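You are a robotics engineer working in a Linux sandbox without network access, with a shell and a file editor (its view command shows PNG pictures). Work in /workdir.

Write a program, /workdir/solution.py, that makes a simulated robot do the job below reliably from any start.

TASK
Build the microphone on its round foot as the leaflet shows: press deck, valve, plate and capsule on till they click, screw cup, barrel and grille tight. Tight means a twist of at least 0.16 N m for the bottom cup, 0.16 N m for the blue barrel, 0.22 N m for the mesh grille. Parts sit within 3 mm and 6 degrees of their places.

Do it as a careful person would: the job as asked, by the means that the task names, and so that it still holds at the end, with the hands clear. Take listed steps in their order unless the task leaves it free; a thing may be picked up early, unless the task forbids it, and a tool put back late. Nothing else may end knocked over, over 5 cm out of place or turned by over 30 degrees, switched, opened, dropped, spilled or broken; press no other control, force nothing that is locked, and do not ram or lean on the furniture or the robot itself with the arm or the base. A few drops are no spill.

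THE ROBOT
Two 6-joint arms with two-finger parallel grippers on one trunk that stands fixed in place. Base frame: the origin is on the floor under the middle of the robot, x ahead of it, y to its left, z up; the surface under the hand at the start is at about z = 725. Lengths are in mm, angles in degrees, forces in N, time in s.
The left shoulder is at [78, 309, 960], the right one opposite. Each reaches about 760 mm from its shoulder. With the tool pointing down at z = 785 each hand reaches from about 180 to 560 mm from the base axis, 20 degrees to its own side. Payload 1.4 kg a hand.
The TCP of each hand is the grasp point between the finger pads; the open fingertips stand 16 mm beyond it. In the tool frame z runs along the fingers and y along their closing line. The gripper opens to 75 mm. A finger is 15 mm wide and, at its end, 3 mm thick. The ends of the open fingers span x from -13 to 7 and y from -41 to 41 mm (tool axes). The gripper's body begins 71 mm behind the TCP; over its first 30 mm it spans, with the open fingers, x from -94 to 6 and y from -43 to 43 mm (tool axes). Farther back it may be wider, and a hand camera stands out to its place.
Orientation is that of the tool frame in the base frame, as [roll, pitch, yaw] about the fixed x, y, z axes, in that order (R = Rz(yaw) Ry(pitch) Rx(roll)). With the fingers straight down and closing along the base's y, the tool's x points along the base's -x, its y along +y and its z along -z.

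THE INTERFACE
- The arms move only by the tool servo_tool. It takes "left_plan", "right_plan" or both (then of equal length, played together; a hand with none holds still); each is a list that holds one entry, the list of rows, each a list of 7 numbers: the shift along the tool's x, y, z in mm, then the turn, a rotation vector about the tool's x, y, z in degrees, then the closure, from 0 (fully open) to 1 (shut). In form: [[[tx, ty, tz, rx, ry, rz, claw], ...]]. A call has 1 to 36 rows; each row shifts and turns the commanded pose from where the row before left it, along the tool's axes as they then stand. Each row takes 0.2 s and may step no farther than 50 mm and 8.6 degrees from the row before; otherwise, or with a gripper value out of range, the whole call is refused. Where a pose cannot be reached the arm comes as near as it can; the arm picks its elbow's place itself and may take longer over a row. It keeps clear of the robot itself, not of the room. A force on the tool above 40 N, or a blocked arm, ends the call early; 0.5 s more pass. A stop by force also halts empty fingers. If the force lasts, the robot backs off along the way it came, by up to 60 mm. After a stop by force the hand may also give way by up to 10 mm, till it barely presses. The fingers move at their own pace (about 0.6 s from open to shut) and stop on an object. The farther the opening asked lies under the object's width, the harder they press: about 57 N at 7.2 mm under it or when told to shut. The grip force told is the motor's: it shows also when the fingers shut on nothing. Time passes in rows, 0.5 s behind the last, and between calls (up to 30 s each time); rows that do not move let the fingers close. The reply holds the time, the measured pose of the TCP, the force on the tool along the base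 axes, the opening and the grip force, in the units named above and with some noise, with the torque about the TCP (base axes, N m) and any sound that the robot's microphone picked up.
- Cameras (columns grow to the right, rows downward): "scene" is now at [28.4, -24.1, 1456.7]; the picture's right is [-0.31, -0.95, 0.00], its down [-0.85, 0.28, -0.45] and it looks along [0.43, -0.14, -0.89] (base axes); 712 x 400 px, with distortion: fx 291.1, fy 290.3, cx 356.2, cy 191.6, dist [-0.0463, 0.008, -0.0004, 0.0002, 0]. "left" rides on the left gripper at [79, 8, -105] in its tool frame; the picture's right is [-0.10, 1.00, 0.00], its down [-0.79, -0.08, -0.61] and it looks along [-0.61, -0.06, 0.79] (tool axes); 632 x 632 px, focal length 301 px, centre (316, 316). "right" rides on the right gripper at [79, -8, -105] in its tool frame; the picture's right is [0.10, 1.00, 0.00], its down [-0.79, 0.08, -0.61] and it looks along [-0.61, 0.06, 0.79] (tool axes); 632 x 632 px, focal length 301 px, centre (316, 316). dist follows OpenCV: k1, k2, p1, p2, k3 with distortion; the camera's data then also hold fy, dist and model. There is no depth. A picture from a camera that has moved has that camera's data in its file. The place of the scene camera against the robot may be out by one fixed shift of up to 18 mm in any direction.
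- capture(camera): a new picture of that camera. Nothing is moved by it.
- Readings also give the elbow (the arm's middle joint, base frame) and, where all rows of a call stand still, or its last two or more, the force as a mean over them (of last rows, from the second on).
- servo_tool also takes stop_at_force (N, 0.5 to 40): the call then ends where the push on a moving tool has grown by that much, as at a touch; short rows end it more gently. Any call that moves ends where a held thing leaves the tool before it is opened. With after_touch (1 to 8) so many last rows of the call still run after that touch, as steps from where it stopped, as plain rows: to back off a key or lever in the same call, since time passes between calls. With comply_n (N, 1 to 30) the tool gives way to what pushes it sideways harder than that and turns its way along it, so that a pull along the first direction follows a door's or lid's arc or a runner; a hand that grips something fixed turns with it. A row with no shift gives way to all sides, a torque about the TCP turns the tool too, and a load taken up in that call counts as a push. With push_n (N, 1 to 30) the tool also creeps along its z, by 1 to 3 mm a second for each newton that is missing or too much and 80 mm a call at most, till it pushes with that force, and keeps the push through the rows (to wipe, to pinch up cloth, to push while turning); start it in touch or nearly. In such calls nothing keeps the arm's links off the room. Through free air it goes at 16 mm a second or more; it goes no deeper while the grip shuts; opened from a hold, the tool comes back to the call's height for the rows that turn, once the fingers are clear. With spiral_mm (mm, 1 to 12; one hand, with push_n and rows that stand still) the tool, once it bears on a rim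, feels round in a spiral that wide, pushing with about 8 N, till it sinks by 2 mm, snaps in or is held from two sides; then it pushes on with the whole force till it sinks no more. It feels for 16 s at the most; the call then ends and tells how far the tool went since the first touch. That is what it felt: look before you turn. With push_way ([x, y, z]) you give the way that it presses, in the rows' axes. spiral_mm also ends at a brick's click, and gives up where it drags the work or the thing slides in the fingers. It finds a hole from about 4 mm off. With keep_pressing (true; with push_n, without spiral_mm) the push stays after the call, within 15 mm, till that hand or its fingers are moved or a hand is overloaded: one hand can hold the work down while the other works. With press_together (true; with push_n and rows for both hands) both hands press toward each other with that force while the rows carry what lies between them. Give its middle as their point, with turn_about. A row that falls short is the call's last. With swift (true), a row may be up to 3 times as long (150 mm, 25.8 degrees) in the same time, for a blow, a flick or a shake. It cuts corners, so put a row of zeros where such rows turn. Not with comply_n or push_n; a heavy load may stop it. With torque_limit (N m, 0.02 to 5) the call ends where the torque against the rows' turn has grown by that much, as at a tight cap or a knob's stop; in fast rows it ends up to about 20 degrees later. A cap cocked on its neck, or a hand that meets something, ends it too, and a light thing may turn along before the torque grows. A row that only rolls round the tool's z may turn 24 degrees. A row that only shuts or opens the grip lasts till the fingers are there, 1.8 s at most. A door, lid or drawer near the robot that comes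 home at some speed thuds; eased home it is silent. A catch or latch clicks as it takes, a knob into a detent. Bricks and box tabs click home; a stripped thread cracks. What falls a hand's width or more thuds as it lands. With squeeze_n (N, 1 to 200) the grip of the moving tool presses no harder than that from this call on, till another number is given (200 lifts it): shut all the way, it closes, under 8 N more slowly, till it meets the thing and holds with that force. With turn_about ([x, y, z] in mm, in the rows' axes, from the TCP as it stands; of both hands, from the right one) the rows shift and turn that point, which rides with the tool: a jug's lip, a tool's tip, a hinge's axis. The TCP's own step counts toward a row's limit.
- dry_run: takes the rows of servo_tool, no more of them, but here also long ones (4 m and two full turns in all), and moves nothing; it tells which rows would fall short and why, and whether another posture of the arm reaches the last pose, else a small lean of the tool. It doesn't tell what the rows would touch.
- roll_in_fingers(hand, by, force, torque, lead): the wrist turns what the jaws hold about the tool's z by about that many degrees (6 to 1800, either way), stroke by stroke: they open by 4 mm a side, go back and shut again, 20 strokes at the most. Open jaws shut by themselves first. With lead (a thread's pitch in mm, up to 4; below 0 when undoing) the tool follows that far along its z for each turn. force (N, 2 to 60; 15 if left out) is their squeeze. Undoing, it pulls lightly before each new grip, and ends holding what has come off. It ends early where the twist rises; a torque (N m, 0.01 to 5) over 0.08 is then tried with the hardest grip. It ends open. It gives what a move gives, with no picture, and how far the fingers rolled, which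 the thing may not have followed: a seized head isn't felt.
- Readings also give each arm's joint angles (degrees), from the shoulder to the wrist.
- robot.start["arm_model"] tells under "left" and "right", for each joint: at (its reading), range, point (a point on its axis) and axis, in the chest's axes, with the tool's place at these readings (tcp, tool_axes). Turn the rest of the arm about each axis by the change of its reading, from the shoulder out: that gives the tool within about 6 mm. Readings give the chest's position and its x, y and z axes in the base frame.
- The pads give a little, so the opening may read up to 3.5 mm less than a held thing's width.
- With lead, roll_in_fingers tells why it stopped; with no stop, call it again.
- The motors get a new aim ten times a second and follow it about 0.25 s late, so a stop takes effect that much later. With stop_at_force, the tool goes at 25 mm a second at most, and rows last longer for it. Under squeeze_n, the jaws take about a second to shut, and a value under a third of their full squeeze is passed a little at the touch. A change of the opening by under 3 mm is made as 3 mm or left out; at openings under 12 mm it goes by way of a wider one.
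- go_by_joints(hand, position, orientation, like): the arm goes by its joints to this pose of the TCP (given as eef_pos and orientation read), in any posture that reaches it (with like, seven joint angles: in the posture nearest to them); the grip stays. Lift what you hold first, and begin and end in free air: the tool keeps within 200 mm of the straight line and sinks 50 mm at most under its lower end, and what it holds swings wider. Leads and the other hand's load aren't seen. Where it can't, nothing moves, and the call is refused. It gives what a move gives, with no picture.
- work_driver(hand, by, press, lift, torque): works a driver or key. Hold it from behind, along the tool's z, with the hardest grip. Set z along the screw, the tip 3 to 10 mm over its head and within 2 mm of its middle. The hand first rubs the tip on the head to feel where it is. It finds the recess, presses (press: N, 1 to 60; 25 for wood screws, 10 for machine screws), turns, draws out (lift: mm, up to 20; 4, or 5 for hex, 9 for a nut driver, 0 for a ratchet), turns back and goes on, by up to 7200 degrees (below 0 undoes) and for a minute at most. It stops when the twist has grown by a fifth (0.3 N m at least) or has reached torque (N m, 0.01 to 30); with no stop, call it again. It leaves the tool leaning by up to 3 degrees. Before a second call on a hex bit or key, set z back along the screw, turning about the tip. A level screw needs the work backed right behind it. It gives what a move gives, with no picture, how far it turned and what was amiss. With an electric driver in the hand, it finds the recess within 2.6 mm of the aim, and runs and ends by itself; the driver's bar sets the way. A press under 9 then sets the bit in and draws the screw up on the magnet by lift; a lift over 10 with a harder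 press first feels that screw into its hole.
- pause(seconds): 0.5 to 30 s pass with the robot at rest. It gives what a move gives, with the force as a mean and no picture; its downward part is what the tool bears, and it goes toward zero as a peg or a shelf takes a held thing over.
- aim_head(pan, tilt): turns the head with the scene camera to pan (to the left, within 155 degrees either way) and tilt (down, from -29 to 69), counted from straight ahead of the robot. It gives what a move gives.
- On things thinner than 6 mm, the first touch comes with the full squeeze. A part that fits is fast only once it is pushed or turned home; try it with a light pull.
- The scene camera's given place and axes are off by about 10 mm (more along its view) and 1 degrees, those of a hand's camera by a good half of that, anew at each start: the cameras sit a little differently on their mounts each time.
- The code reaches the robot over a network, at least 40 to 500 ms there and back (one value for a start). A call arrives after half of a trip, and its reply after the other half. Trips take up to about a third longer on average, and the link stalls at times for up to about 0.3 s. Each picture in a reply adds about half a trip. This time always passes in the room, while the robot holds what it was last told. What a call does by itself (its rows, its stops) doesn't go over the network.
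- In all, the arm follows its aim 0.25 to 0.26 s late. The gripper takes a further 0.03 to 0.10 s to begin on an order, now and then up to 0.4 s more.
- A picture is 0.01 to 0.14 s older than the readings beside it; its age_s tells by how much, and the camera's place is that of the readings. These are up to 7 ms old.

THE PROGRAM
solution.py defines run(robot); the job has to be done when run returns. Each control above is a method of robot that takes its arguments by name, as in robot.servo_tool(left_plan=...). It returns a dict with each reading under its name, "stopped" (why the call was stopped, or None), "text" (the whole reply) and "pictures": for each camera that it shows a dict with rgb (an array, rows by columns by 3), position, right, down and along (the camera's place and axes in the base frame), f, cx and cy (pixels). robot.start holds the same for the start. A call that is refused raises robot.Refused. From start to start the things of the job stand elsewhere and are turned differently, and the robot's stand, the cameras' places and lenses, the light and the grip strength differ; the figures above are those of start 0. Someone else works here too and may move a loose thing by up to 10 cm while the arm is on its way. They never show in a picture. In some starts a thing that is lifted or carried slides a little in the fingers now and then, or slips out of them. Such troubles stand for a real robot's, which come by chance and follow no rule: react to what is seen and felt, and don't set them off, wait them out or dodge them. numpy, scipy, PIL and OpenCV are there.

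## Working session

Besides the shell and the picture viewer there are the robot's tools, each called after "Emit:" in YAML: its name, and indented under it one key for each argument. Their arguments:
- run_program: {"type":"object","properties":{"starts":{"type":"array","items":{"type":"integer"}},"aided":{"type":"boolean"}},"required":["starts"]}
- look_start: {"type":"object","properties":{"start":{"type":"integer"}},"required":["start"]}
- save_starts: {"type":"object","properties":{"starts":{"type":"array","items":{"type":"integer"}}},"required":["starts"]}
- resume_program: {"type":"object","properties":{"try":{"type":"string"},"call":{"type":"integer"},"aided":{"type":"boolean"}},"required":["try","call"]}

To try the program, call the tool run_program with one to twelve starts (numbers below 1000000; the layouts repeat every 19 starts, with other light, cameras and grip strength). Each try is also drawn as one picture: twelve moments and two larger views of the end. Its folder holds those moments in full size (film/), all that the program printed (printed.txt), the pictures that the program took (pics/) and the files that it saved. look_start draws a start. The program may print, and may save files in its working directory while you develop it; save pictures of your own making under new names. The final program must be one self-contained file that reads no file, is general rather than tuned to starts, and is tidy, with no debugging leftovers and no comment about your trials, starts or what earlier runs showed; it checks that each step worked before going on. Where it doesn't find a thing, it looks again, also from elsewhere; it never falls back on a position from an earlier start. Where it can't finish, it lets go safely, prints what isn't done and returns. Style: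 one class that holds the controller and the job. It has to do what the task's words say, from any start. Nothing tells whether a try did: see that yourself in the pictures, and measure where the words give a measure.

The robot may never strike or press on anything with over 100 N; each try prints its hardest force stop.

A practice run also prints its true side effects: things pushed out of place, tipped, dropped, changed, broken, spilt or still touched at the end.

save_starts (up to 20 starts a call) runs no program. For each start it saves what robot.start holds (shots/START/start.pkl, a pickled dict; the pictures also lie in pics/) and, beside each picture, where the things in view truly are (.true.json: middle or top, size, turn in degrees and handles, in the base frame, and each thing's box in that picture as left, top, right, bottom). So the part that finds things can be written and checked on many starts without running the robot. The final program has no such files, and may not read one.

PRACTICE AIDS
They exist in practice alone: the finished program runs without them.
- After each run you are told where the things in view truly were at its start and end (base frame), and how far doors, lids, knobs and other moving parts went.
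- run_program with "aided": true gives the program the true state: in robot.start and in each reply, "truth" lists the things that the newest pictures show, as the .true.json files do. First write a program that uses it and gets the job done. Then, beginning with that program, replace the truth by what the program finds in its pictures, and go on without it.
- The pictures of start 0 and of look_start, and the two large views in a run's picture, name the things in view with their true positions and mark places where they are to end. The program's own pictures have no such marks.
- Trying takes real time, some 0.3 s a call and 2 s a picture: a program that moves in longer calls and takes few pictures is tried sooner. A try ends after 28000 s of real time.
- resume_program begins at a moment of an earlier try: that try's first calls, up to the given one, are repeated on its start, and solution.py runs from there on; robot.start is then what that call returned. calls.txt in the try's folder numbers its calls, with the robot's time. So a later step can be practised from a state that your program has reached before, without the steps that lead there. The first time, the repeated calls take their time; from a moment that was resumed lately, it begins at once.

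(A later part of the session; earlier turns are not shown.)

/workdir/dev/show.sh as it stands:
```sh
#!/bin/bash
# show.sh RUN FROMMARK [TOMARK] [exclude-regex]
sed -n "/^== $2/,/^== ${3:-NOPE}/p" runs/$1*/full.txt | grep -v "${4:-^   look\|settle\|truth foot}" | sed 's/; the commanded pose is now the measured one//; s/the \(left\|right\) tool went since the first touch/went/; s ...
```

```bash
cd /workdir; W=150 dev/show.sh 021_start58 card_held card_done "settle\|truth foot" | head -60
```

```text
== card_held call 682 t 1020.9
 watch right True 0.3s dist 229 slope 0 bearing 82 q [ 4.18 5.76 71.38 -36.81 72.89 -25.45]
 look 685 l left 0.81/60/0.0! stand 0.73/3/1.1 grill 0.33/63/0.0! rack 0.12/1/0.0! foot 0.95/3/1.7 cup 0.67/23/0.2 deck 0.39/11/0.3 valve 0.46/15/0.5 
 look 686 r right 0.89/1/0.0 cup 0.58/2/0.8 deck 0.42/45/0.0! valve 0.59/42/0.0! card 0.75/14/1.2
 look 688 l left 0.82/66/0.0! stand 0.75/4/0.9 grill 0.29/5/0.0! barre 0.70/8/0.9 foot 0.94/1/0.2 cup 0.69/0/0.0 deck 0.39/14/0.2 valve 0.38/26/0.0! c
 look 689 r right 0.89/1/0.0 cup 0.60/14/0.7 deck 0.45/17/0.5 valve 0.55/66/0.0! card 0.73/12/0.7
 look 692 l left 0.82/61/0.0! stand 0.77/1/0.5 grill 0.23/20/0.0! rack 0.24/3/0.0! foot 0.92/1/0.3 cup 0.70/0/0.0 deck 0.46/9/0.2 valve 0.45/31/0.0! c
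 look 693 r right 0.89/1/0.0 cup 0.59/2/0.1 deck 0.44/60/0.0! valve 0.53/67/0.0! card 0.84/11/0.7
 rel dipped card [-0.65 -0.63 14.22] tilt [-0.39 -0.05] t 1043.8 F [-3.1 1.8 4.5] [0.02, 0.04, 0.01] w 1.0
 rel pre-wiggle card [-0.56 -0.44 13.56] tilt [-0.71 -0.59] t 1046.7 F [-0.5 -1. 8.2] [0.0, 0.07, -0.02] w 1.0
 rel wiggled card [-0.34 -0.71 13.56] tilt [-1.05 -0.85] t 1051.0 F [-1.2 -0.8 9. ] [0.0, 0.01, 0.03] w 1.0
 look 699 l left 0.82/60/0.0! stand 0.78/1/0.2 grill 0.28/9/0.0! rack 0.18/0/0.0! foot 0.92/6/0.4 cup 0.67/3/0.2 deck 0.47/12/0.2 valve 0.45/37/0.0! c
 look 700 r right 0.90/1/0.0 cup 0.56/4/0.2 deck 0.43/25/0.3 valve 0.55/65/0.0! card 0.80/11/1.1
 look 703 l left 0.81/74/0.0! stand 0.78/3/0.6 grill 0.28/14/0.0! rack 0.18/2/0.0! foot 0.91/4/0.4 cup 0.69/3/0.2 deck 0.41/9/0.2 valve 0.42/33/0.0! c
 look 704 r right 0.89/1/0.0 cup 0.56/5/0.2 deck 0.42/26/0.0! valve 0.37/23/0.7 card 0.65/16/0.8
 look 706 l left 0.82/78/0.0! stand 0.75/7/0.5 grill 0.28/44/0.0! rack 0.19/1/0.0! foot 0.91/11/0.5 cup 0.71/5/0.2 deck 0.44/13/0.1 valve 0.43/37/0.0!
 look 707 r right 0.89/1/0.0 cup 0.56/4/0.2 deck 0.43/24/0.1 valve 0.38/27/0.0! card 0.66/13/0.4
 rel dipped card [-1.47 -0.9 13.93] tilt [-0.49 0.12] t 1068.8 F [-2.1 2.3 4.6] [0.02, 0.02, 0.04] w 1.0
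 rel pre-wiggle card [-1.35 -1.26 13.29] tilt [-0.35 -0.47] t 1071.9 F [-1.6 0.9 8. ] [0.03, 0.01, 0.02] w 1.0
 rel wiggled card [-1.59 -1.14 13.76] tilt [-0.84 -0.97] t 1076.2 F [-0.4 -0.3 8.6] [0.01, 0.0, 0.0] w 1.0
 look 717 l left 0.81/67/0.0! stand 0.78/1/0.2 grill 0.29/36/0.0! rack 0.18/2/0.0! foot 0.92/5/0.5 cup 0.69/1/0.1 deck 0.46/7/0.1 valve 0.45/47/0.0! c
 look 718 r right 0.90/1/0.0 cup 0.56/4/0.2 deck 0.42/16/0.2 valve 0.43/44/0.0! card 0.79/13/0.9
 look 721 l left 0.80/78/0.0! stand 0.76/7/0.9 grill 0.29/16/0.0! rack 0.14/5/0.0! foot 0.91/10/0.7 cup 0.69/6/0.2 deck 0.40/14/0.2 valve 0.41/34/0.0!
 look 722 r right 0.89/1/0.0 cup 0.56/3/0.1 deck 0.44/8/0.1 valve 0.34/6/0.2 card 0.70/15/0.8
 look 724 l left 0.80/77/0.0! stand 0.77/10/0.7 grill 0.28/36/0.0! rack 0.21/2/0.0! foot 0.90/18/0.7 cup 0.71/6/0.2 deck 0.45/17/0.1 valve 0.43/38/0.0
 look 725 r right 0.89/1/0.0 cup 0.56/3/0.1 deck 0.45/9/0.1 valve 0.36/18/0.3 card 0.74/12/0.3
 rel dipped card [-1.96 -0.13 7.77] tilt [-0.62 0.04] t 1090.2 F [-1.2 -0.7 1.4] [0.0, -0.01, 0.09] w 1.0
 look 730 l left 0.79/77/0.0! stand 0.78/5/0.8 grill 0.23/22/0.0! rack 0.22/8/0.0! foot 0.92/4/0.5 cup 0.71/2/0.1 deck 0.46/7/0.1 valve 0.40/36/0.0! c
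 look 731 r right 0.86/1/0.0 cup 0.56/2/0.1 deck 0.47/43/0.0! valve 0.39/34/0.0! card 0.80/20/2.7
 rel entered card [-1.79 0.49 5.41] tilt [ 0.2 -0.12] t 1091.8 F [ 4. -4.5 -0.8] [-0.02, 0.07, -0.02] w 1.0
== card_in call 731 t 1091.8
 rel pre-wiggle card [-2.53 0.78 3.06] tilt [ 0.15 -0.39] t 1096.1 F [-1.4 -0.1 8.2] [0.01, -0.05, 0.03] w 1.0
 rel wiggled card [-2.58 0.54 3.16] tilt [-0.37 -0.85] t 1100.4 F [ 1. -1.6 8.8] [0.02, -0.04, 0.01] w 1.0
 grip l (13.6,) 14.0 0.0 t 1102.7
 look 738 l left 0.79/5/0.0 stand 0.76/2/0.6 grill 0.29/38/0.0! rack 0.19/2/0.0! foot 0.92/1/0.3 cup 0.68/1/0.0 deck 0.48/7/0.1 valve 0.46/37/0.0! car
 look 739 r right 0.88/1/0.0 foot 0.71/1/0.1 cup 0.56/7/0.2 deck 0.49/5/0.1 valve 0.38/14/0.2 card 0.64/6/1.1
 rel left card [-4.31 0.66 0.53] tilt [0.59 0.97] t 1104.6
 truth card [285.0, -21.0, 839.0] yaw -6.0 tilt 2 [809.0, 869.0] {} | est [285. -23.29 839.42] tilt 1.5
== card_left call 739 t 1104.6
Trouble: the card isn't home.
TROUBLE 739 RuntimeError("the card isn't home") confirm:1716 < confirm:2025 < mount:1743 < persist:1879
== trouble739 call 739 t 1104.6
 look 741 l left 0.81/5/0.0 foot 0.94/1/0.3 stand 0.75/1/0.1 grill 0.27/5/0.0! card 0.59/3/0.3
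 look 743 l left 0.80/5/0.0 foot 0.93/1/0.4 stand 0.79/1/0.2 grill 0.30/6/0.0! card 0.64/4/0.2
 grip l (0, 200) 1.0 59.4 t 1123.4
 rel pre-wiggle card [-5.35 0. 0.55] tilt [-0.31 -0.99] t 1126.0 F [-1.1 -0.6 7.8] [0.0, -0.06, 0.0] w 1.0
 rel wiggled card [-5.32 -0.13 0.31] tilt [-0.68 -1.21] t 1130.2 F [-2.7 1.1 7.7] [-0.03, -0.08, 0.02] w 1.0
 grip l (13.6,) 14.0 0.1 t 1132.4
 look 759 l left 0.81/5/0.0 stand 0.75/4/1.2 grill 0.28/45/0.0! rack 0.25/1/0.0! foot 0.93/2/0.4 cup 0.69/1/0.0 deck 0.45/11/0.1 valve 0.45/64/0.0! ca
 look 760 r right 0.88/1/0.0 cup 0.57/6/0.3 deck 0.47/6/0.2 valve 0.37/10/0.2 card 0.62/9/0.4
 rel left card [-5.43 0.76 0.17] tilt [ 0.68 -2.34] t 1134.2
 truth card [286.0, -19.0, 839.0] yaw -6.0 tilt 2 [809.0, 869.0] {} | est [286.37 -21.88 839.06] tilt 2.0
== card_left call 760 t 1134.2
Trouble: the card isn't home.
TROUBLE 760 RuntimeError("the card isn't home") confirm:1716 < confirm:2025 < mount:1743 < persist:1879
== trouble760 call 760 t 1134.2
 look 763 r right 0.79/14/0.0 foot 0.94/7/1.6 stand 0.71/2/0.5 grill 0.30/30/0.0! card 0.53/5/0.6
 look 765 r right 0.79/15/0.0 foot 0.92/5/0.9 stand 0.74/1/0.4 grill 0.29/44/0.0! card 0.57/4/0.3
 grip r (0, 200) 1.0 59.0 t 1151.6
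 rel pre-wiggle card [-1.51 1.16 0.09] tilt [0.13 0.05] t 1154.3 F [1.3 2. 7.9] [-0.02, -0.08, 0.02] w 1.0
```

```bash
cd /workdir; wc -l src/*; cat src/a_geo* src/b_solid*
```

```text
   212 src/a_geo.py
   111 src/b_solid.py
   128 src/c_parts.py
   151 src/d_vision.py
    88 src/e_search.py
   247 src/m_est.py
   118 src/m_find.py
   204 src/n_move.py
   119 src/o_plan.py
   365 src/p_hand.py
   165 src/r_job.py
     4 src/z_run.py
  1912 total
"""Builds the valve microphone on its round foot, as the leaflet shows.

The hand cameras find the parts by fitting edge models of them. The same fits feed a Kalman filter
that learns how far the arms and cameras truly are from their readings. Grasps and paths are
searched against the same models. Lengths are in mm, angles in degrees, forces in N.
"""
from contextlib import suppress
from functools import lru_cache
from types import SimpleNamespace as Record

import cv2
import numpy as np
from scipy.spatial import ConvexHull
from scipy.spatial.transform import Rotation

HANDS = ("left", "right")
OTHER = {"left": "right", "right": "left"}
UP = np.array([0.0, 0.0, 1.0])
DOWN = np.diag([-1.0, 1.0, -1.0])
RAD = np.pi / 180
TABLE_Z = 725.0


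# ---------------------------------------------------------------- geometry

def length(v):
    return np.linalg.norm(v, axis=-1)


def unit(v):
    return v / (length(v)[..., None] + 1e-12)


def skew(v):
    return np.array([[0, -v[2], v[1]], [v[2], 0, -v[0]], [-v[1], v[0], 0]])


def turn(axis, degrees):
    K = skew(np.eye(3)["xyz".index(axis)] if isinstance(axis, str) else unit(axis))
    angle = np.asarray(degrees, float)[..., None, None] * RAD
    return np.eye(3) + np.sin(angle) * K + (1 - np.cos(angle)) * (K @ K)


def frame(R=np.eye(3), p=(0, 0, 0)):
    T = np.zeros(np.broadcast_shapes(np.shape(R)[:-2], np.shape(p)[:-1]) + (4, 4))
    T[..., :3, :3], T[..., :3, 3], T[..., 3, 3] = R, p, 1
    return T


def rise(height):
    return frame(p=np.multiply.outer(height, UP))


def spin(degrees):
    return frame(turn("z", degrees))


def inv(T):
    back = np.swapaxes(T[..., :3, :3], -1, -2)
    return frame(back, -(back @ T[..., :3, 3:])[..., 0])


def apply(T, points):
    if np.ndim(points) == 1:
        return T[..., :3, :3] @ points + T[..., :3, 3]
    return points @ np.swapaxes(T[..., :3, :3], -1, -2) + T[..., None, :3, 3]


def nudge(x):
    """The pose change given by a shift and a rotation vector."""
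    return frame(cv2.Rodrigues(np.array(x[3:6], float))[0], x[:3])


def gap(T0, T1):
    """The shift and rotation vector, in base axes, that lead from T0 to T1."""
    return np.r_[T1[:3, 3] - T0[:3, 3], Rotation.from_matrix(T1[:3, :3] @ T0[:3, :3].T).as_rotvec()]


def blend(T0, T1, share):
    d = np.multiply.outer(share, gap(T0, T1))
    return frame(Rotation.from_rotvec(d[..., 3:]).as_matrix() @ T0[:3, :3], T0[:3, 3] + d[..., :3])


def adjoint(T):
    """Takes a small motion given in the frame T to the outer frame."""
    R = T[:3, :3]
    return np.block([[R, skew(T[:3, 3]) @ R], [np.zeros((3, 3)), R]])


def lean(a, b=UP):
    return np.degrees(np.arccos(np.clip((unit(a) * unit(b)).sum(-1), -1, 1)))


def swing(a, b):
    """The smallest rotation that takes direction a to direction b."""
    return turn(np.cross(a, b) + [1e-9, 0, 0], lean(a, b))


def heading(v):
    return np.degrees(np.arctan2(v[..., 1], v[..., 0]))


def spread(shift, angle):
    """A pose covariance from the standard deviations of its shifts and angles."""
    return np.diag(np.r_[np.broadcast_to(shift, 3), np.broadcast_to(angle, 3) * RAD] ** 2)


# ---------------------------------------------------------------- the arms

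SHOULDERS = {"left": np.array([60.0, 300, 960]), "right": np.array([60.0, -300, 960])}
LINKS = np.array([(0, 0, 0), (20, 0, 0), (0, 0, 264), (245, 0, 60), (74, 0, 0), (0, 0, 0)], float)
AXES = "zyyyzx"
FLANGE = frame(turn("y", 90), (166.3, 0, -44))
LIMITS = np.array([(-140, -88, -60, -88, -88, -118), (140, 118, 85, 88, 88, 118)], float)
BACKLASH = np.array([0.17, 0.06, 0.02, 0.04, 0.07, 0.05])
FRICTION = np.array([0.36, 0.88, 0.78, 0.5, 0.52, 0.5]) + BACKLASH
SAG = np.array([0, 0.04, 0.06, 0.35, 0.35, 0])
JERKINESS = np.array([0.9, 1.2, 1.8, 0, 0, 0])
STIFFNESS = np.array([80, 80, 80, 10, 10, 10]) * 1000 * RAD
DRIFT = spread(0.5, 0.12)
MOUNTS = {"left": nudge(np.r_[79, 8, -105, np.radians([-28.43, -31.37, 91.83])]),
          "right": nudge(np.r_[79, -8, -105, np.radians([-30.58, -27.78, 81.13])])}


def link_frames(hand, q):
    """The frames of the six links and of the tool."""
    frames = [frame(p=SHOULDERS[hand])]
    for i, axis in enumerate(AXES):
        frames.append(frames[-1] @ frame(turn(axis, q[..., i]), LINKS[i]))
    return frames[1:] + [frames[-1] @ FLANGE]


def forward(hand, q):
    return link_frames(hand, q)[-1]


def inverse(hand, T, reach=1):
    """The joint angles for a tool pose; NaN where it is out of reach."""
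    W = T @ inv(FLANGE)
    wrist = W[..., :3, 3] - SHOULDERS[hand]
    R = turn("z", -heading(wrist)) @ W[..., :3, :3]
    pitch = np.arctan2(-R[..., 2, 0], R[..., 0, 0])
    out = length(wrist[..., :2]) - LINKS[1, 0] - LINKS[4, 0] * np.cos(pitch)
    up = wrist[..., 2] + LINKS[4, 0] * np.sin(pitch)
    upper, fore = length(LINKS[2:4])
    bend = (out ** 2 + up ** 2 - upper ** 2 - fore ** 2) / (2 * upper * fore)
    bend = np.arccos(np.where(np.abs(bend) < reach, np.clip(bend, -1, 1), np.nan))
    shoulder = np.arctan2(out, up) - np.arctan2(fore * np.sin(bend), upper + fore * np.cos(bend))
    elbow = bend - np.arctan2(LINKS[3, 0], LINKS[3, 2])
    return np.degrees(np.stack([heading(wrist) * RAD, shoulder, elbow, pitch - shoulder - elbow,
                                np.arcsin(np.clip(R[..., 1, 0], -1, 1)),
                                np.arctan2(-R[..., 1, 2], R[..., 1, 1])], -1))


def twists(hand, q):
    """The tool's motion about the base origin for one radian of each joint, joint by joint."""
    frames = link_frames(hand, q)
    axes = np.stack([T[..., :3, "xyz".index(a)] for T, a in zip(frames, AXES)], -2)
    points = np.stack([T[..., :3, 3] for T in frames[:6]], -2)
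    return np.concatenate([np.cross(points, axes), axes], -1)


def joint_torques(hand, q, point, force):
    """The torques, in N mm, with which the joints exert a force at a point given in tool axes."""
    moment = np.cross(apply(forward(hand, q), np.asarray(point, float)), force)
    wrench = np.concatenate(np.broadcast_arrays(force, moment), -1)
    return (twists(hand, q) @ wrench[..., None])[..., 0]


def sag_levers(hand, q):
    """The lever of the hand's own weight about each joint, in units of 100 mm."""
    return joint_torques(hand, q, (-35, 0, -90), -UP) / 100


def joint_room(q):
    """How many degrees the joints are from their nearest limit."""
    return np.nan_to_num(np.minimum(q - LIMITS[0], LIMITS[1] - q).min(-1), nan=-90)


def tool_pose(hand, point, yaw=0, tilt=0):
    """A tool pose that is yawed from the line to the shoulder, then tilted forward from straight down."""
    away = heading(np.asarray(point, float) - SHOULDERS[hand])
    return frame(turn("z", away + yaw) @ turn("y", -np.asarray(tilt)) @ DOWN, point)


def fill(corners, step):
    """Postures along straight joint moves between the corners."""
    pieces = [np.linspace(a, b, int(np.abs(b - a).max() / step) + 2)[1:] for a, b in zip(corners, corners[1:])]
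    return np.vstack([corners[0], *pieces])


def paced(hand, path, step):
    """One posture of a path for each row: about a step apart, with a soft start and stop."""
    moves = length(np.diff(forward(hand, path)[:, :3, 3], axis=0))
    turns = np.diff(path, axis=0) @ [[1, 0, 0], [0, 1, 0], [0, 1, 0], [0, 1, 0], [0, 0, 1], [-1, 0, 0]]
    effort = np.maximum(np.maximum(moves / step, length(turns) / 7.5), np.abs(np.diff(path, axis=0)).max(1) / 9)
    gone = np.cumsum(np.r_[0, effort + 1e-6])
    speeds = np.r_[0.5, np.ones(int(gone[-1])), 0.5, 0.2]
    return np.c_[[np.interp(np.cumsum(speeds) / speeds.sum() * gone[-1], gone, joint) for joint in path.T]].T


REST = {hand: inverse(hand, tool_pose(hand, (300, SHOULDERS[hand][1] * 1.25, 960), tilt=5)) for hand in HANDS}
ARMS_APART = 35
WORK_ROOM = 105
HEADROOM = 15
STROKE = 150
PITCH = 1.5
TWIST = 0.5
FOOT_WEIGHT = 13
PECKS = [(0, 0, 0)] * 3 + [(1.5, 0, 0), (-1.5, 0, 0), (0, 1.5, 0), (0, -1.5, 0)]
SURVEY = [(280, 320), (480, 280), (550, 200), (420, 140), (310, 190), (260, 240)]


# ---------------------------------------------------------------- solid models

CELL = 0.25


def lathe(profile, pose=np.eye(4), clear=False, shows=True):
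    """A turned body. Its profile lists radius, height and how well a crease there shows."""
    corners = np.array([(*v, 1)[:3] for v in profile], float)
    steps = np.roll(corners[:, :2], -1, 0) - corners[:, :2]
    normals = unit(steps[:, ::-1] * [1, -1])
    rings, sides = [], []
    for k, corner in enumerate(corners):
        if corner[0] > 0:
            n = int(np.clip(corner[0] * 4, 12, 140))
            angles = (np.arange(n) + 0.37 * k) * 2 * np.pi / n
            rings.append(np.c_[angles, np.tile([*corner, *normals[k - 1], *normals[k]], (n, 1))])
        if normals[k, 0] > 0.05:
            n = max(1, int(length(steps[k]) / 1.6))
            along = np.outer((np.arange(n) + 0.5) / n, steps[k])
            sides.append(np.c_[corner[:2] + along, np.tile(normals[k], (n, 1))])
    radius, low, high = corners[:, 0].max(), corners[:, 1].min(), corners[:, 1].max()
    inside = np.zeros((int((high - low + 16) / CELL), int((radius + 8) / CELL)), np.uint8)
    polygon = np.round((corners[:, :2] - [0, low - 8]) / CELL * 16 - 8).astype(np.int32)
    cv2.fillPoly(inside, [polygon], 1, shift=4)
    field = (cv2.distanceTransform(1 - inside, cv2.DIST_L2, 5) - cv2.distanceTransform(inside, cv2.DIST_L2, 5))
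    return Record(planes=None, pose=pose, back=inv(pose), rings=np.vstack(rings), sides=np.vstack(sides),
                  field=(field + inside) * CELL, low=low - 8, clear=clear, shows=shows,
                  middle=apply(pose, UP * (low + high) / 2), radius=np.hypot(radius, (high - low) / 2))


def convex(corners, crease=1.0, shows=True, step=1.6):
    """The convex body spanned by the corners. One that doesn't show only hides what lies behind it."""
    corners = np.array(corners, float)
    hull = ConvexHull(corners)
    edges = []
    for i, j in ((i, j) for i, near in enumerate(hull.neighbors) for j in near if i < j):
        a, b = corners[np.intersect1d(hull.simplices[i], hull.simplices[j])]
        angle, n = lean(hull.equations[i, :3], hull.equations[j, :3]), max(1, int(length(b - a) / step))
        if angle > 0.5:
            points = a + np.outer((np.arange(n) + 0.5) / n, b - a)
            edges.append(np.c_[points, np.tile([*unit(b - a), i, j, crease * (angle > 30)], (n, 1))])
    middle = (corners.min(0) + corners.max(0)) / 2
    return Record(planes=hull.equations, edges=np.vstack(edges), clear=False, shows=shows,
                  middle=middle, radius=length(corners - middle).max())


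def box(xs, ys, zs, **options):
    return convex([(x, y, z) for x in xs for y in ys for z in zs], **options)


def body_distance(body, points):
    """The distance of points from a body, below zero inside it."""
    if body.planes is not None:
        return (points @ body.planes[:, :3].T + body.planes[:, 3]).max(-1)
    local = points @ body.back[:3, :3].T + body.back[:3, 3]
    row, column = (local[..., 2] - body.low) / CELL, np.hypot(local[..., 0], local[..., 1]) / CELL
    i, j = np.clip(row, 0, len(body.field) - 1), np.minimum(column, body.field.shape[1] - 1)
    return body.field[i.astype(int), j.astype(int)] + np.hypot(row - i, column - j) * CELL


def body_edges(body, eye):
    """The points, directions and weights of the creases and contours that a body turns to the eye."""
    if body.planes is not None:
        facing = body.planes[:, :3] @ eye + body.planes[:, 3] > 0
        first, second = facing[body.edges[:, 6:8].astype(int)].T
        return body.edges[:, :3], body.edges[:, 3:6], np.where(first != second, 1, first * body.edges[:, 8])
    x, y, height = apply(body.back, eye)
    angle, r, z, crease, r0, z0, r1, z1 = body.rings.T
    c, s = np.cos(angle), np.sin(angle)
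    out = x * c + y * s - r
    first, second = r0 * out + z0 * (height - z) > 0, r1 * out + z1 * (height - z) > 0
    edges = [np.c_[r * c, r * s, z, -s, c, 0 * s, np.where(first != second, 1, first * crease)]]
    r, z, nr, nz = body.sides.T
    grazing = (nr * r + nz * (z - height)) / (nr * np.hypot(x, y) + 1e-9)
    for side in (-1, 1):
        angle = np.arctan2(y, x) + side * np.arccos(np.clip(grazing, -1, 1))
        c, s = np.cos(angle), np.sin(angle)
        edges.append(np.c_[r * c, r * s, z, -nz * c, -nz * s, nr, np.abs(grazing) < 1])
    edges = np.vstack(edges)
    return apply(body.pose, edges[:, :3]), edges[:, 3:6] @ body.pose[:3, :3].T, edges[:, 6]


def hidden(shape, points, eye, margin=-0.15):
    """Which points the bodies of a shape, flat ones grown by a margin, hide from the eye."""
    rays, result = unit(eye - points), np.zeros(len(points), bool)
    for body in shape:
        nearest = ((body.middle - points) * rays).sum(1)
        chord = body.radius ** 2 - ((points + nearest[:, None] * rays - body.middle) ** 2).sum(1)
        k = np.flatnonzero((chord > 0) & (nearest > -body.radius) & ~result)
        if body.clear or not len(k):
            continue
        if body.planes is not None:
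            slope = rays[k] @ body.planes[:, :3].T + 1e-9
            meet = -(points[k] @ body.planes[:, :3].T + body.planes[:, 3] - margin) / slope
            leave = np.minimum(np.where(slope > 0, meet, np.inf).min(1), length(eye - points[k]))
            result[k] = np.where(slope < 0, meet, 0).max(1).clip(0) < leave
        else:
            enter, leave = (nearest[k] - np.sqrt(chord[k])).clip(0), nearest[k] + np.sqrt(chord[k])
            ahead = enter[:, None] + np.outer(leave - enter, np.linspace(0.06, 1, 40) ** 1.6)
            result[k] = body_distance(body, points[k, None] + ahead[..., None] * rays[k, None]).min(1) < -0.2
    return result


def outline(shape, eye):
    """The edges of a shape that can be seen from the eye."""
    points, directions, weights = map(np.concatenate, zip(*(body_edges(b, eye) for b in shape if b.shows)))
    k = np.flatnonzero(weights > 0)
    k = k[~hidden(shape, points[k], eye)]
    return points[k], directions[k], weights[k]
```

```bash
cd /workdir; cat src/c_parts* src/d_vision*
```

```text
# ---------------------------------------------------------------- the things of the job

ROUND = ("foot", "cup", "transformer", "valve", "barrel", "plate", "ring", "grille", "windscreen", "stand")

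SHAPES = {
    "board": [box((-150, 150), (-340, 340), (11.9, 12), crease=0, step=6),
              box((-150, 150), (-340, 340), (0, 11.9), shows=False, step=60)],
    "foot": [lathe([(0, 0), (60, 0), (62, 2, 0), (62, 7, .5), (52.3, 14.3, .3), (8, 19.7, .2), (8, 34.8, .2),
                    (12.6, 34.8), (12.6, 40.4), (4.6, 40.4, .3), (4.6, 47.5, .3), (3.5, 49), (0, 49)])],
    "cup": [lathe([(0, 0), (16, 0), (23.5, 5.3), (23.5, 18), (19.8, 18, .5), (19.8, 27, .3), (19.3, 28),
                   (15.4, 28), (14.7, 27, .3), (14.7, 18), (0, 18)])],
    "transformer": [lathe([(0, 0), (13.2, 0), (13.9, .8, 0), (13.9, 12.1), (13.9, 18.3), (13.9, 21, .3),
                           (13, 22, .5), (0, 22)])],
    "deck": [lathe([(0, 0), (18.4, 0, 0), (19.4, 1.3), (19.4, 15.5), (0, 15.5)]),
             lathe([(5.3, 15.5, 0), (9.2, 15.5), (9.2, 22, .6), (5.5, 22)], frame(p=(0, -6.3, 0))),
             *(convex([(s * x, 10 + t * y, z) for x in (8.2, 14.2)
                       for y, z in ((1.1, 15.5), (3.4, 15.5), (3.4, 29.3), (2.9, 29.3), (1.1, 26.1))], crease=.3)
               for s in (-1, 1) for t in (-1, 1))],
    "valve": [lathe([(0, 6), (7.2, 6, .5), (9, 8, 0), (9, 36, 0), (7.3, 40, 0), (4, 41.7, 0), (1.6, 42.2, 0),
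                     (1.2, 45, 0), (0, 45)], clear=True),
              lathe([(0, 13.5), (7.2, 13.5), (7.2, 14.4), (5.9, 14.4, .3), (5.9, 31.2, .3), (7.2, 31.2),
                     (7.2, 32.1), (0, 32.1)]),
              lathe([(0, 36.3), (7.2, 36.3), (7.2, 40, 0), (5, 40.8, 0), (0, 41.2)]),
              lathe([(0, 0), (5, 0), (5, 13.5), (0, 13.5)], clear=True, shows=False)],
    "card": [box((-12.1, 12.1), (-.9, .9), (0, 60), crease=.6), box((-5, 5), (-4.1, 4.1), (17, 26.5), crease=.5)],
    "barrel": [lathe([(21.5, 0), (23.5, 0), (23.5, 3.1), (23.5, 5.2), (23.5, 84), (23.5, 86), (23.5, 90.5),
                      (20.5, 90.5), (19.7, 108), (16.7, 108), (16.7, 100), (21.5, 88)])],
    "plate": [lathe([(0, 0), (15.1, 0), (15.1, 5.6), (19.4, 5.6), (19.4, 14.5), (2.7, 14.5), (2.7, 21.5, .5),
                     (2, 23, .5), (0, 23)])],
    "capsule": [lathe([(3.4, 0), (8.8, 0), (8.8, 10.6), (3.4, 10.6)]),
                lathe([(0, -5), (14.9, -5), (14.9, 5), (0, 5)], frame(turn("x", 90), (0, 0, 25)))],
    "ring": [lathe([(22, 0), (24.4, 0), (24.9, .6, 0), (24.9, 8.4, .3), (24.4, 9, .5), (22, 9, .5),
                    (21.3, 8.4, .3), (21.3, .6, 0)])],
    "grille": [lathe([(21.6, 0), (23.5, 0), (23.5, 12.4), (23.2, 52.4), (23.5, 56), (20.9, 59.9, 0),
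                      (13.9, 64.2, 0), (6, 65.7, 0), (0, 66), (0, 12.7), (21.6, 12.7)])],
    "windscreen": [lathe([(23, 0), (28.1, 0), (30, 4, 0), (30, 41.2, 0), (27.25, 49), (18, 51.9, 0), (9, 53.5, 0),
                          (0, 54), (0, 45), (23, 45)])],
    "rack": [box((-16, 16), (s * 1.1, s * 9.1), (0, 12)) for s in (-1, 1)],
    "stand": [lathe([(5.3, 0), (14, 0), (14, 8), (5.3, 8)])],
}


def part(width, grips, slant, on=None, seat=(0, 0, 0), rims=(0,), over=0, joint="drop", squeeze=200):
    """How a part is handled.

    grips: height on its axis and tool z of the pinch, best first. slant: the most that the tool may stand
    off its axis. seat: its place in the frame of the part that it goes on. rims, over: how far above the
    seat it has to get past a rim, and is clear of the work."""
    return Record(**locals(), entry=rims[0], thread=4.6 * (joint == "screw"))


PARTS = {
    "foot": part(25.2, [(37.6, 3)], 50),
    "cup": part(47, [(12, 8), (13, 10.5)], 0, "foot", (0, 0, 40.4), [8.6], 9, "screw"),
    "transformer": part(27.8, [(17, 11), (19, 11), (12, 8)], 40, "cup", (0, 0, 18), [10], 10),
    "deck": part(38.8, [(10.5, 10.5), (11.5, 11.5)], 25, "cup", (0, 0, 28), [12], 12, "click"),
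    "valve": part(17.8, [(30.5, 7), (28.5, 10), (28.5, 11.7)], 70, "deck", (0, -6.3, 17), [6], 13, "click", 40),
    "card": part(1.6, [(54, 8)], 20, "deck", (0, 10, 15.5), [13.8], 46),
    "barrel": part(47, [(76, 2), (66, 2), (54, 2)], 0, "cup", (0, 0, 18), [39.3, 25.3], 86, "screw"),
    "plate": part(38.8, [(12.5, 12.5), (11.5, 11.5)], 15, "barrel", (0, 0, 102.4), [5.6], 6, "click"),
    "capsule": part(29.8, [(25, 7), (25, 11.5), (25, 13.5)], 90, "plate", (0, 0, 14.5), [8.5], 9, "click"),
    "ring": part(49.8, [(5.5, 12), (7, 12.5), (8, 13)], 25, "barrel", (0, 0, 90.5), [26.4], 67),
    "grille": part(47, [(30, 3), (40, 3)], 0, "barrel", (0, 0, 99.5), [17.4], 58, "screw"),
    "windscreen": part(60, [(24, 3), (34, 3)], 20, "grille", (0, 0, 21), [36], 45, "push", 15),
}

# Sections of a finger: tool z, far and near tool x, thickness.
FINGER = [(16, -5.95, 5.95, 2.76), (-11.1, -26.2, 6.2, 7.5), (-45, -47.3, 7.1, 21.1)]


@lru_cache(maxsize=64)
def gripper(width):
    """The fingers at an opening, and what else of the hand can hide things."""
    bodies = [convex([(x, side * (width / 2 + y), z) for z, far, near, thick in FINGER[k:k + 2]
                      for x, y in ((far, 0), (near, 0), (near, thick), (far, thick / 3))], crease=0)
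              for side in (-1, 1) for k in (0, 1)]
    for body in bodies:
        body.edges = body.edges[(np.abs(body.edges[:, 5]) > 0.1) | (body.edges[:, 2] > 15)]
    roots = [box((-80, 10), (s * width / 2, s * (width / 2 + 26)), (-72, -44), shows=False) for s in (-1, 1)]
    return bodies + roots + [box((-94, 10), (-48, 48), (-200, -54), shows=False)]


# Balls that cover a finger (x, y from its pad, z, radius) and the rest of the hand, camera included.
FINGER_BALLS = np.array([(x, r, z, r) for z, far, r in ((14.6, -5.5, 1.4), (9, -9, 2), (2, -14, 2.6), (-8, -20, 3.6),
                                                        (-22, -29, 6), (-38, -42, 9), (-56, -78, 12))
                         for x in np.linspace(far, 6.5 - r, 3 + (z < -50))])
HAND_BALLS = np.array([*((x, y, -86, 18) for x in (-78, -44, -10) for y in (-28, 0, 28)),
                       *((x, 0, -64, 9) for x in (-72, -48, -24, -2)),
                       (-44, 0, -120, 35), (-44, 0, -166, 42), (84, 0, -111, 21), (50, 0, -128, 9), (15, 0, -143, 9)])
ARM_BALLS = [(1, (0, 0, 130), 36), (2, (0, 0, 0), 55), (2, (80, 0, 55), 42), (2, (160, 0, 60), 46),
             (3, (0, 0, 0), 50), (3, (70, 0, 60), 50)]

# What stands around the board: the robot's platform, mast and shoulders, the leaflet, and the clutter on both sides.
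SURROUNDINGS = [box((-200, 190), (-420, 420), (600, 905)), box((-60, 50), (-45, 45), (895, 1500)),
                *(lathe([(0, -65), (70, -65), (70, 40), (0, 40)], frame(p=SHOULDERS[hand])) for hand in HANDS),
                box((745, 900), (-400, 400), (600, 1050)), box((330, 760), (350, 700), (600, 800)),
                box((330, 760), (-700, -392), (600, 756))]


def body_points(body):
    """Points spread over a body's surface."""
    if body.planes is not None:
        return body.edges[:, :3]
    angle, r, z = body.rings[:, :3].T
    sides = apply(spin(np.arange(0, 360, 45)), np.insert(body.sides[::3, :2], 1, 0, 1))
    return apply(body.pose, np.vstack([np.c_[r * np.cos(angle), r * np.sin(angle), z], *sides]))


@lru_cache(maxsize=None)
def model_of(name):
    """A thing's shape, points on its surface and on its hull, and a ball that holds it."""
    points = np.vstack([body_points(body) for body in SHAPES[name]])
    middle = (points.min(0) + points.max(0)) / 2
    ways = unit(np.random.default_rng(0).normal(size=(150, 3)))
    skin = points[np.unique(np.round(points / 6), axis=0, return_index=True)[1]]
    return Record(shape=SHAPES[name], middle=middle, radius=length(points - middle).max(), height=points[:, 2].max(),
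                  skin=skin, hull=np.r_[points[np.unique((points @ ways.T).argmax(0))], skin[::len(skin) // 60 + 1]])


def shape_distance(shape, points, limit):
    """The distances of points from a shape, as far as they are under the limit."""
    result = np.full(points.shape[:-1], float(limit))
    for body in shape:
        near = ((points - body.middle) ** 2).sum(-1) < (body.radius + limit) ** 2
        result[near] = np.minimum(result[near], body_distance(body, points[near]))
    return result


# ---------------------------------------------------------------- matching models to pictures

def gradients(rgb):
    smooth = cv2.GaussianBlur(rgb.astype(np.float32), (0, 0), 0.7)
    return cv2.Scharr(smooth, -1, 1, 0, scale=1 / 32), cv2.Scharr(smooth, -1, 0, 1, scale=1 / 32)


def make_view(rgb, focal, centre):
    grain = np.percentile(length(gradients(rgb)[0][::5, ::5]), 30)
    return Record(rgb=rgb, focal=focal, centre=centre, floor=max(3, 4 * grain) ** 2, maps={}, found={})


def blueness(rgb):
    red, _, blue = np.moveaxis(rgb.astype(np.float32), -1, 0)
    return (blue - red) / (blue + red + 30)


def project(view, points):
    return view.centre + view.focal * points[..., :2] / np.maximum(points[..., 2:], 1)


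def in_picture(view, points):
    return (points[..., 2] > 30) & (np.abs(project(view, points) - view.centre) < view.centre - 5).all(-1)


def edge_normals(points, directions):
    along = unit(directions[..., :2] * points[..., 2:] - points[..., :2] * directions[..., 2:])
    return along[..., ::-1] * [-1, 1]


def edge_maps(view, blur=0):
    """For each of eight directions, how much more edge there is at a pixel than around it, in hundredths."""
    if blur not in view.maps:
        if blur:
            maps = [cv2.GaussianBlur(np.float32(m), (0, 0), blur) * np.hypot(1, blur / 1.6) for m in edge_maps(view)]
        else:
            gx, gy = gradients(view.rgb)
            xx, xy, yy = (np.einsum("ijk,ijk->ij", a, b) for a, b in ((gx, gx), (gx, gy), (gy, gy)))
            maps = []
            for angle in np.arange(8) * np.pi / 8:
                c, s = np.float32(np.cos(angle)), np.float32(np.sin(angle))
                across = c * c * xx + 2 * c * s * xy + s * s * yy
                strength = 100 * across / (across + np.float32(1.5 * view.floor) + 6 * (xx + yy - across))
                maps.append(cv2.GaussianBlur(strength, (0, 0), 1.2) - cv2.blur(strength, (17, 17)))
        view.maps[blur] = np.array([m.round().astype(np.int8) for m in maps])
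    return view.maps[blur]


def pixel_indices(view, pixels):
    return tuple(np.moveaxis(np.clip(pixels + 0.5, 0, 2 * view.centre).astype(int), -1, 0)[::-1])


def map_scores(view, pixels, normals, blur=0):
    ways = np.round(heading(normals) / 22.5).astype(int) % 8
    return edge_maps(view, blur)[(ways, *pixel_indices(view, pixels))] / np.float32(100)


def edge_marks(shading, floor, pixels, normals, reach):
    """The offsets and strengths of the clearest picture edges along each normal."""
    offsets = np.arange(-reach, reach + 0.1, 0.5)
    at = (pixels[:, None] + offsets[:, None] * normals[:, None]).astype(np.float32)
    gx, gy = (cv2.remap(g, at, None, cv2.INTER_CUBIC) for g in shading)
    nx, ny = normals[:, None, :1], normals[:, None, 1:]
    across, along = length(gx * nx + gy * ny).astype(np.float32), length(gy * nx - gx * ny)[:, 1:-1]
    before, peak, after = across[:, :-2], across[:, 1:-1], across[:, 2:]
    strength = peak ** 2 / (peak ** 2 + floor + 4 * along ** 2) * ((peak >= before) & (peak > after))
    strength *= np.sqrt(peak / (cv2.dilate(across, np.ones((1, 13), np.uint8))[:, 1:-1] + 1e-6))
    offsets = offsets[1:-1] + (0.25 * (before - after) / np.minimum(before - 2 * peak + after, -1e-6)).clip(-1, 1)
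    best = np.argsort(-strength, 1)[:, :4]
    return np.take_along_axis(offsets, best, 1), np.take_along_axis(strength, best, 1)


def visible_edges(view, shape, pose, blockers):
    """The outline of a shape at a pose in the camera's frame, less what the blockers hide."""
    points, directions, weights = outline(shape, inv(pose)[:3, 3])
    k = np.flatnonzero(in_picture(view, apply(pose, points)))
    for other, other_pose in blockers:
        back = inv(other_pose)
        k = k[~hidden(other, apply(back @ pose, points[k]), back[:3, 3], 0.7)]
    return points[k], directions[k], weights[k]


def pixel_slopes(view, pose, points, normals):
    """How far the points' pixels move along the normals for a small motion of their shape."""
    seen = apply(pose, points)
    slopes = view.focal / seen[:, 2:] * np.c_[normals, -(normals * seen[:, :2]).sum(1) / seen[:, 2]] @ pose[:3, :3]
    return np.c_[slopes, np.cross(points, slopes)]


def coarse_shift(view, pose, prior, points, directions, weights):
    """The likeliest motion of a shape that shifts and scales its whole outline onto the picture's edges."""
    k, middle = slice(None, None, len(points) // 120 + 1), points.mean(0)
    seen, centre = apply(pose, points[k]), apply(pose, middle)
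    normals, pixels = edge_normals(seen, directions[k] @ pose[:3, :3].T), project(view, seen)
    spokes = pixels - project(view, centre)
    extent = length(spokes).mean()
    nearer = -pose[2, :3] * extent / centre[2]
    slopes = np.vstack([pixel_slopes(view, pose, np.tile(middle, (2, 1)), np.eye(2)), np.r_[nearer, np.cross(middle, nearer)]])
    doubt = slopes @ prior @ slopes.T + np.diag([1, 1, 0.1])
    u, v, w = np.minimum(3.5 * np.sqrt(doubt.diagonal()), (45, 45, 12)).astype(int)
    shifts = np.mgrid[-u:u + 1, -v:v + 1, -(w // 2) * 2:w + 1:2].reshape(3, -1).T
    oddness = (shifts @ np.linalg.inv(doubt) * shifts).sum(1)
    shifts, oddness = shifts[oddness < 16], oddness[oddness < 16]
    scores = map_scores(view, pixels + shifts[:, None, :2] + shifts[:, None, 2:] * spokes / extent, normals)
    best = (scores @ weights[k] / weights[k].sum() - 0.004 * oddness).argmax()
    return prior @ slopes.T @ np.linalg.solve(doubt, shifts[best])


def match(view, shape, pose, prior, blockers=(), blurs=(2.5, 1.5, 1.0, 0.8)):
    """Fits a shape near a pose in the camera's frame; None if too little of it is in view."""
    points, directions, weights = visible_edges(view, shape, pose, blockers)
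    if weights.sum() < 15:
        return None
    x, firmness = coarse_shift(view, pose, prior, points, directions, weights), np.linalg.inv(prior)
    shading = gradients(view.rgb)
    for stage, blur in enumerate(blurs):
        moved = pose @ nudge(x)
        if stage % 2 == 0:
            points, directions, weights = visible_edges(view, shape, moved, blockers)
            if weights.sum() < 15:
                return None
        seen = apply(moved, points)
        normals = edge_normals(seen, directions @ moved[:3, :3].T)
        offsets, strengths = edge_marks(shading, view.floor, project(view, seen), normals, int(2.5 * blur + 2))
        slopes, start = pixel_slopes(view, moved, points, normals), x
        trust = weights * np.minimum(1, 80 / seen[:, 2]) / (0.5 * blur) ** 2
        for _ in range(4):
            misses = offsets - (slopes @ (x - start))[:, None]
            pulls = strengths * np.exp(-0.5 * (misses / blur) ** 2)
            share = trust / (pulls.sum(1) + 0.12)
            information = slopes.T * (share * pulls.sum(1)) @ slopes
            x = x + np.linalg.solve(information + firmness, slopes.T @ (share * (pulls * misses).sum(1)) - firmness @ x)
    return Record(x=x, information=information, score=pulls.max(1) @ weights / weights.sum(),
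                  size=weights.sum(), surprise=x @ firmness @ x)


def model_doubt(pose, points):
    """The covariance that flaws of the model and the lens leave in a fit of these points."""
    middle, eye = points.mean(0), inv(pose)[:3, 3]
    distance, extent = length(eye - middle), np.sqrt(points.var(0).sum())
    flaw = 0.1 + distance / 2000
    to_shape = adjoint(frame(swing(UP, eye - middle), middle))
    return to_shape @ spread(flaw * np.array([1, 1, distance / extent]), 1.5 * flaw / extent / RAD) @ to_shape.T


def level_spread(pose, middle, shift, angle):
    """A covariance given along the base axes about a point of a thing, in the thing's own frame."""
    to_shape = adjoint(frame(pose[:3, :3].T, middle))
    return to_shape @ spread(shift, angle) @ to_shape.T
```

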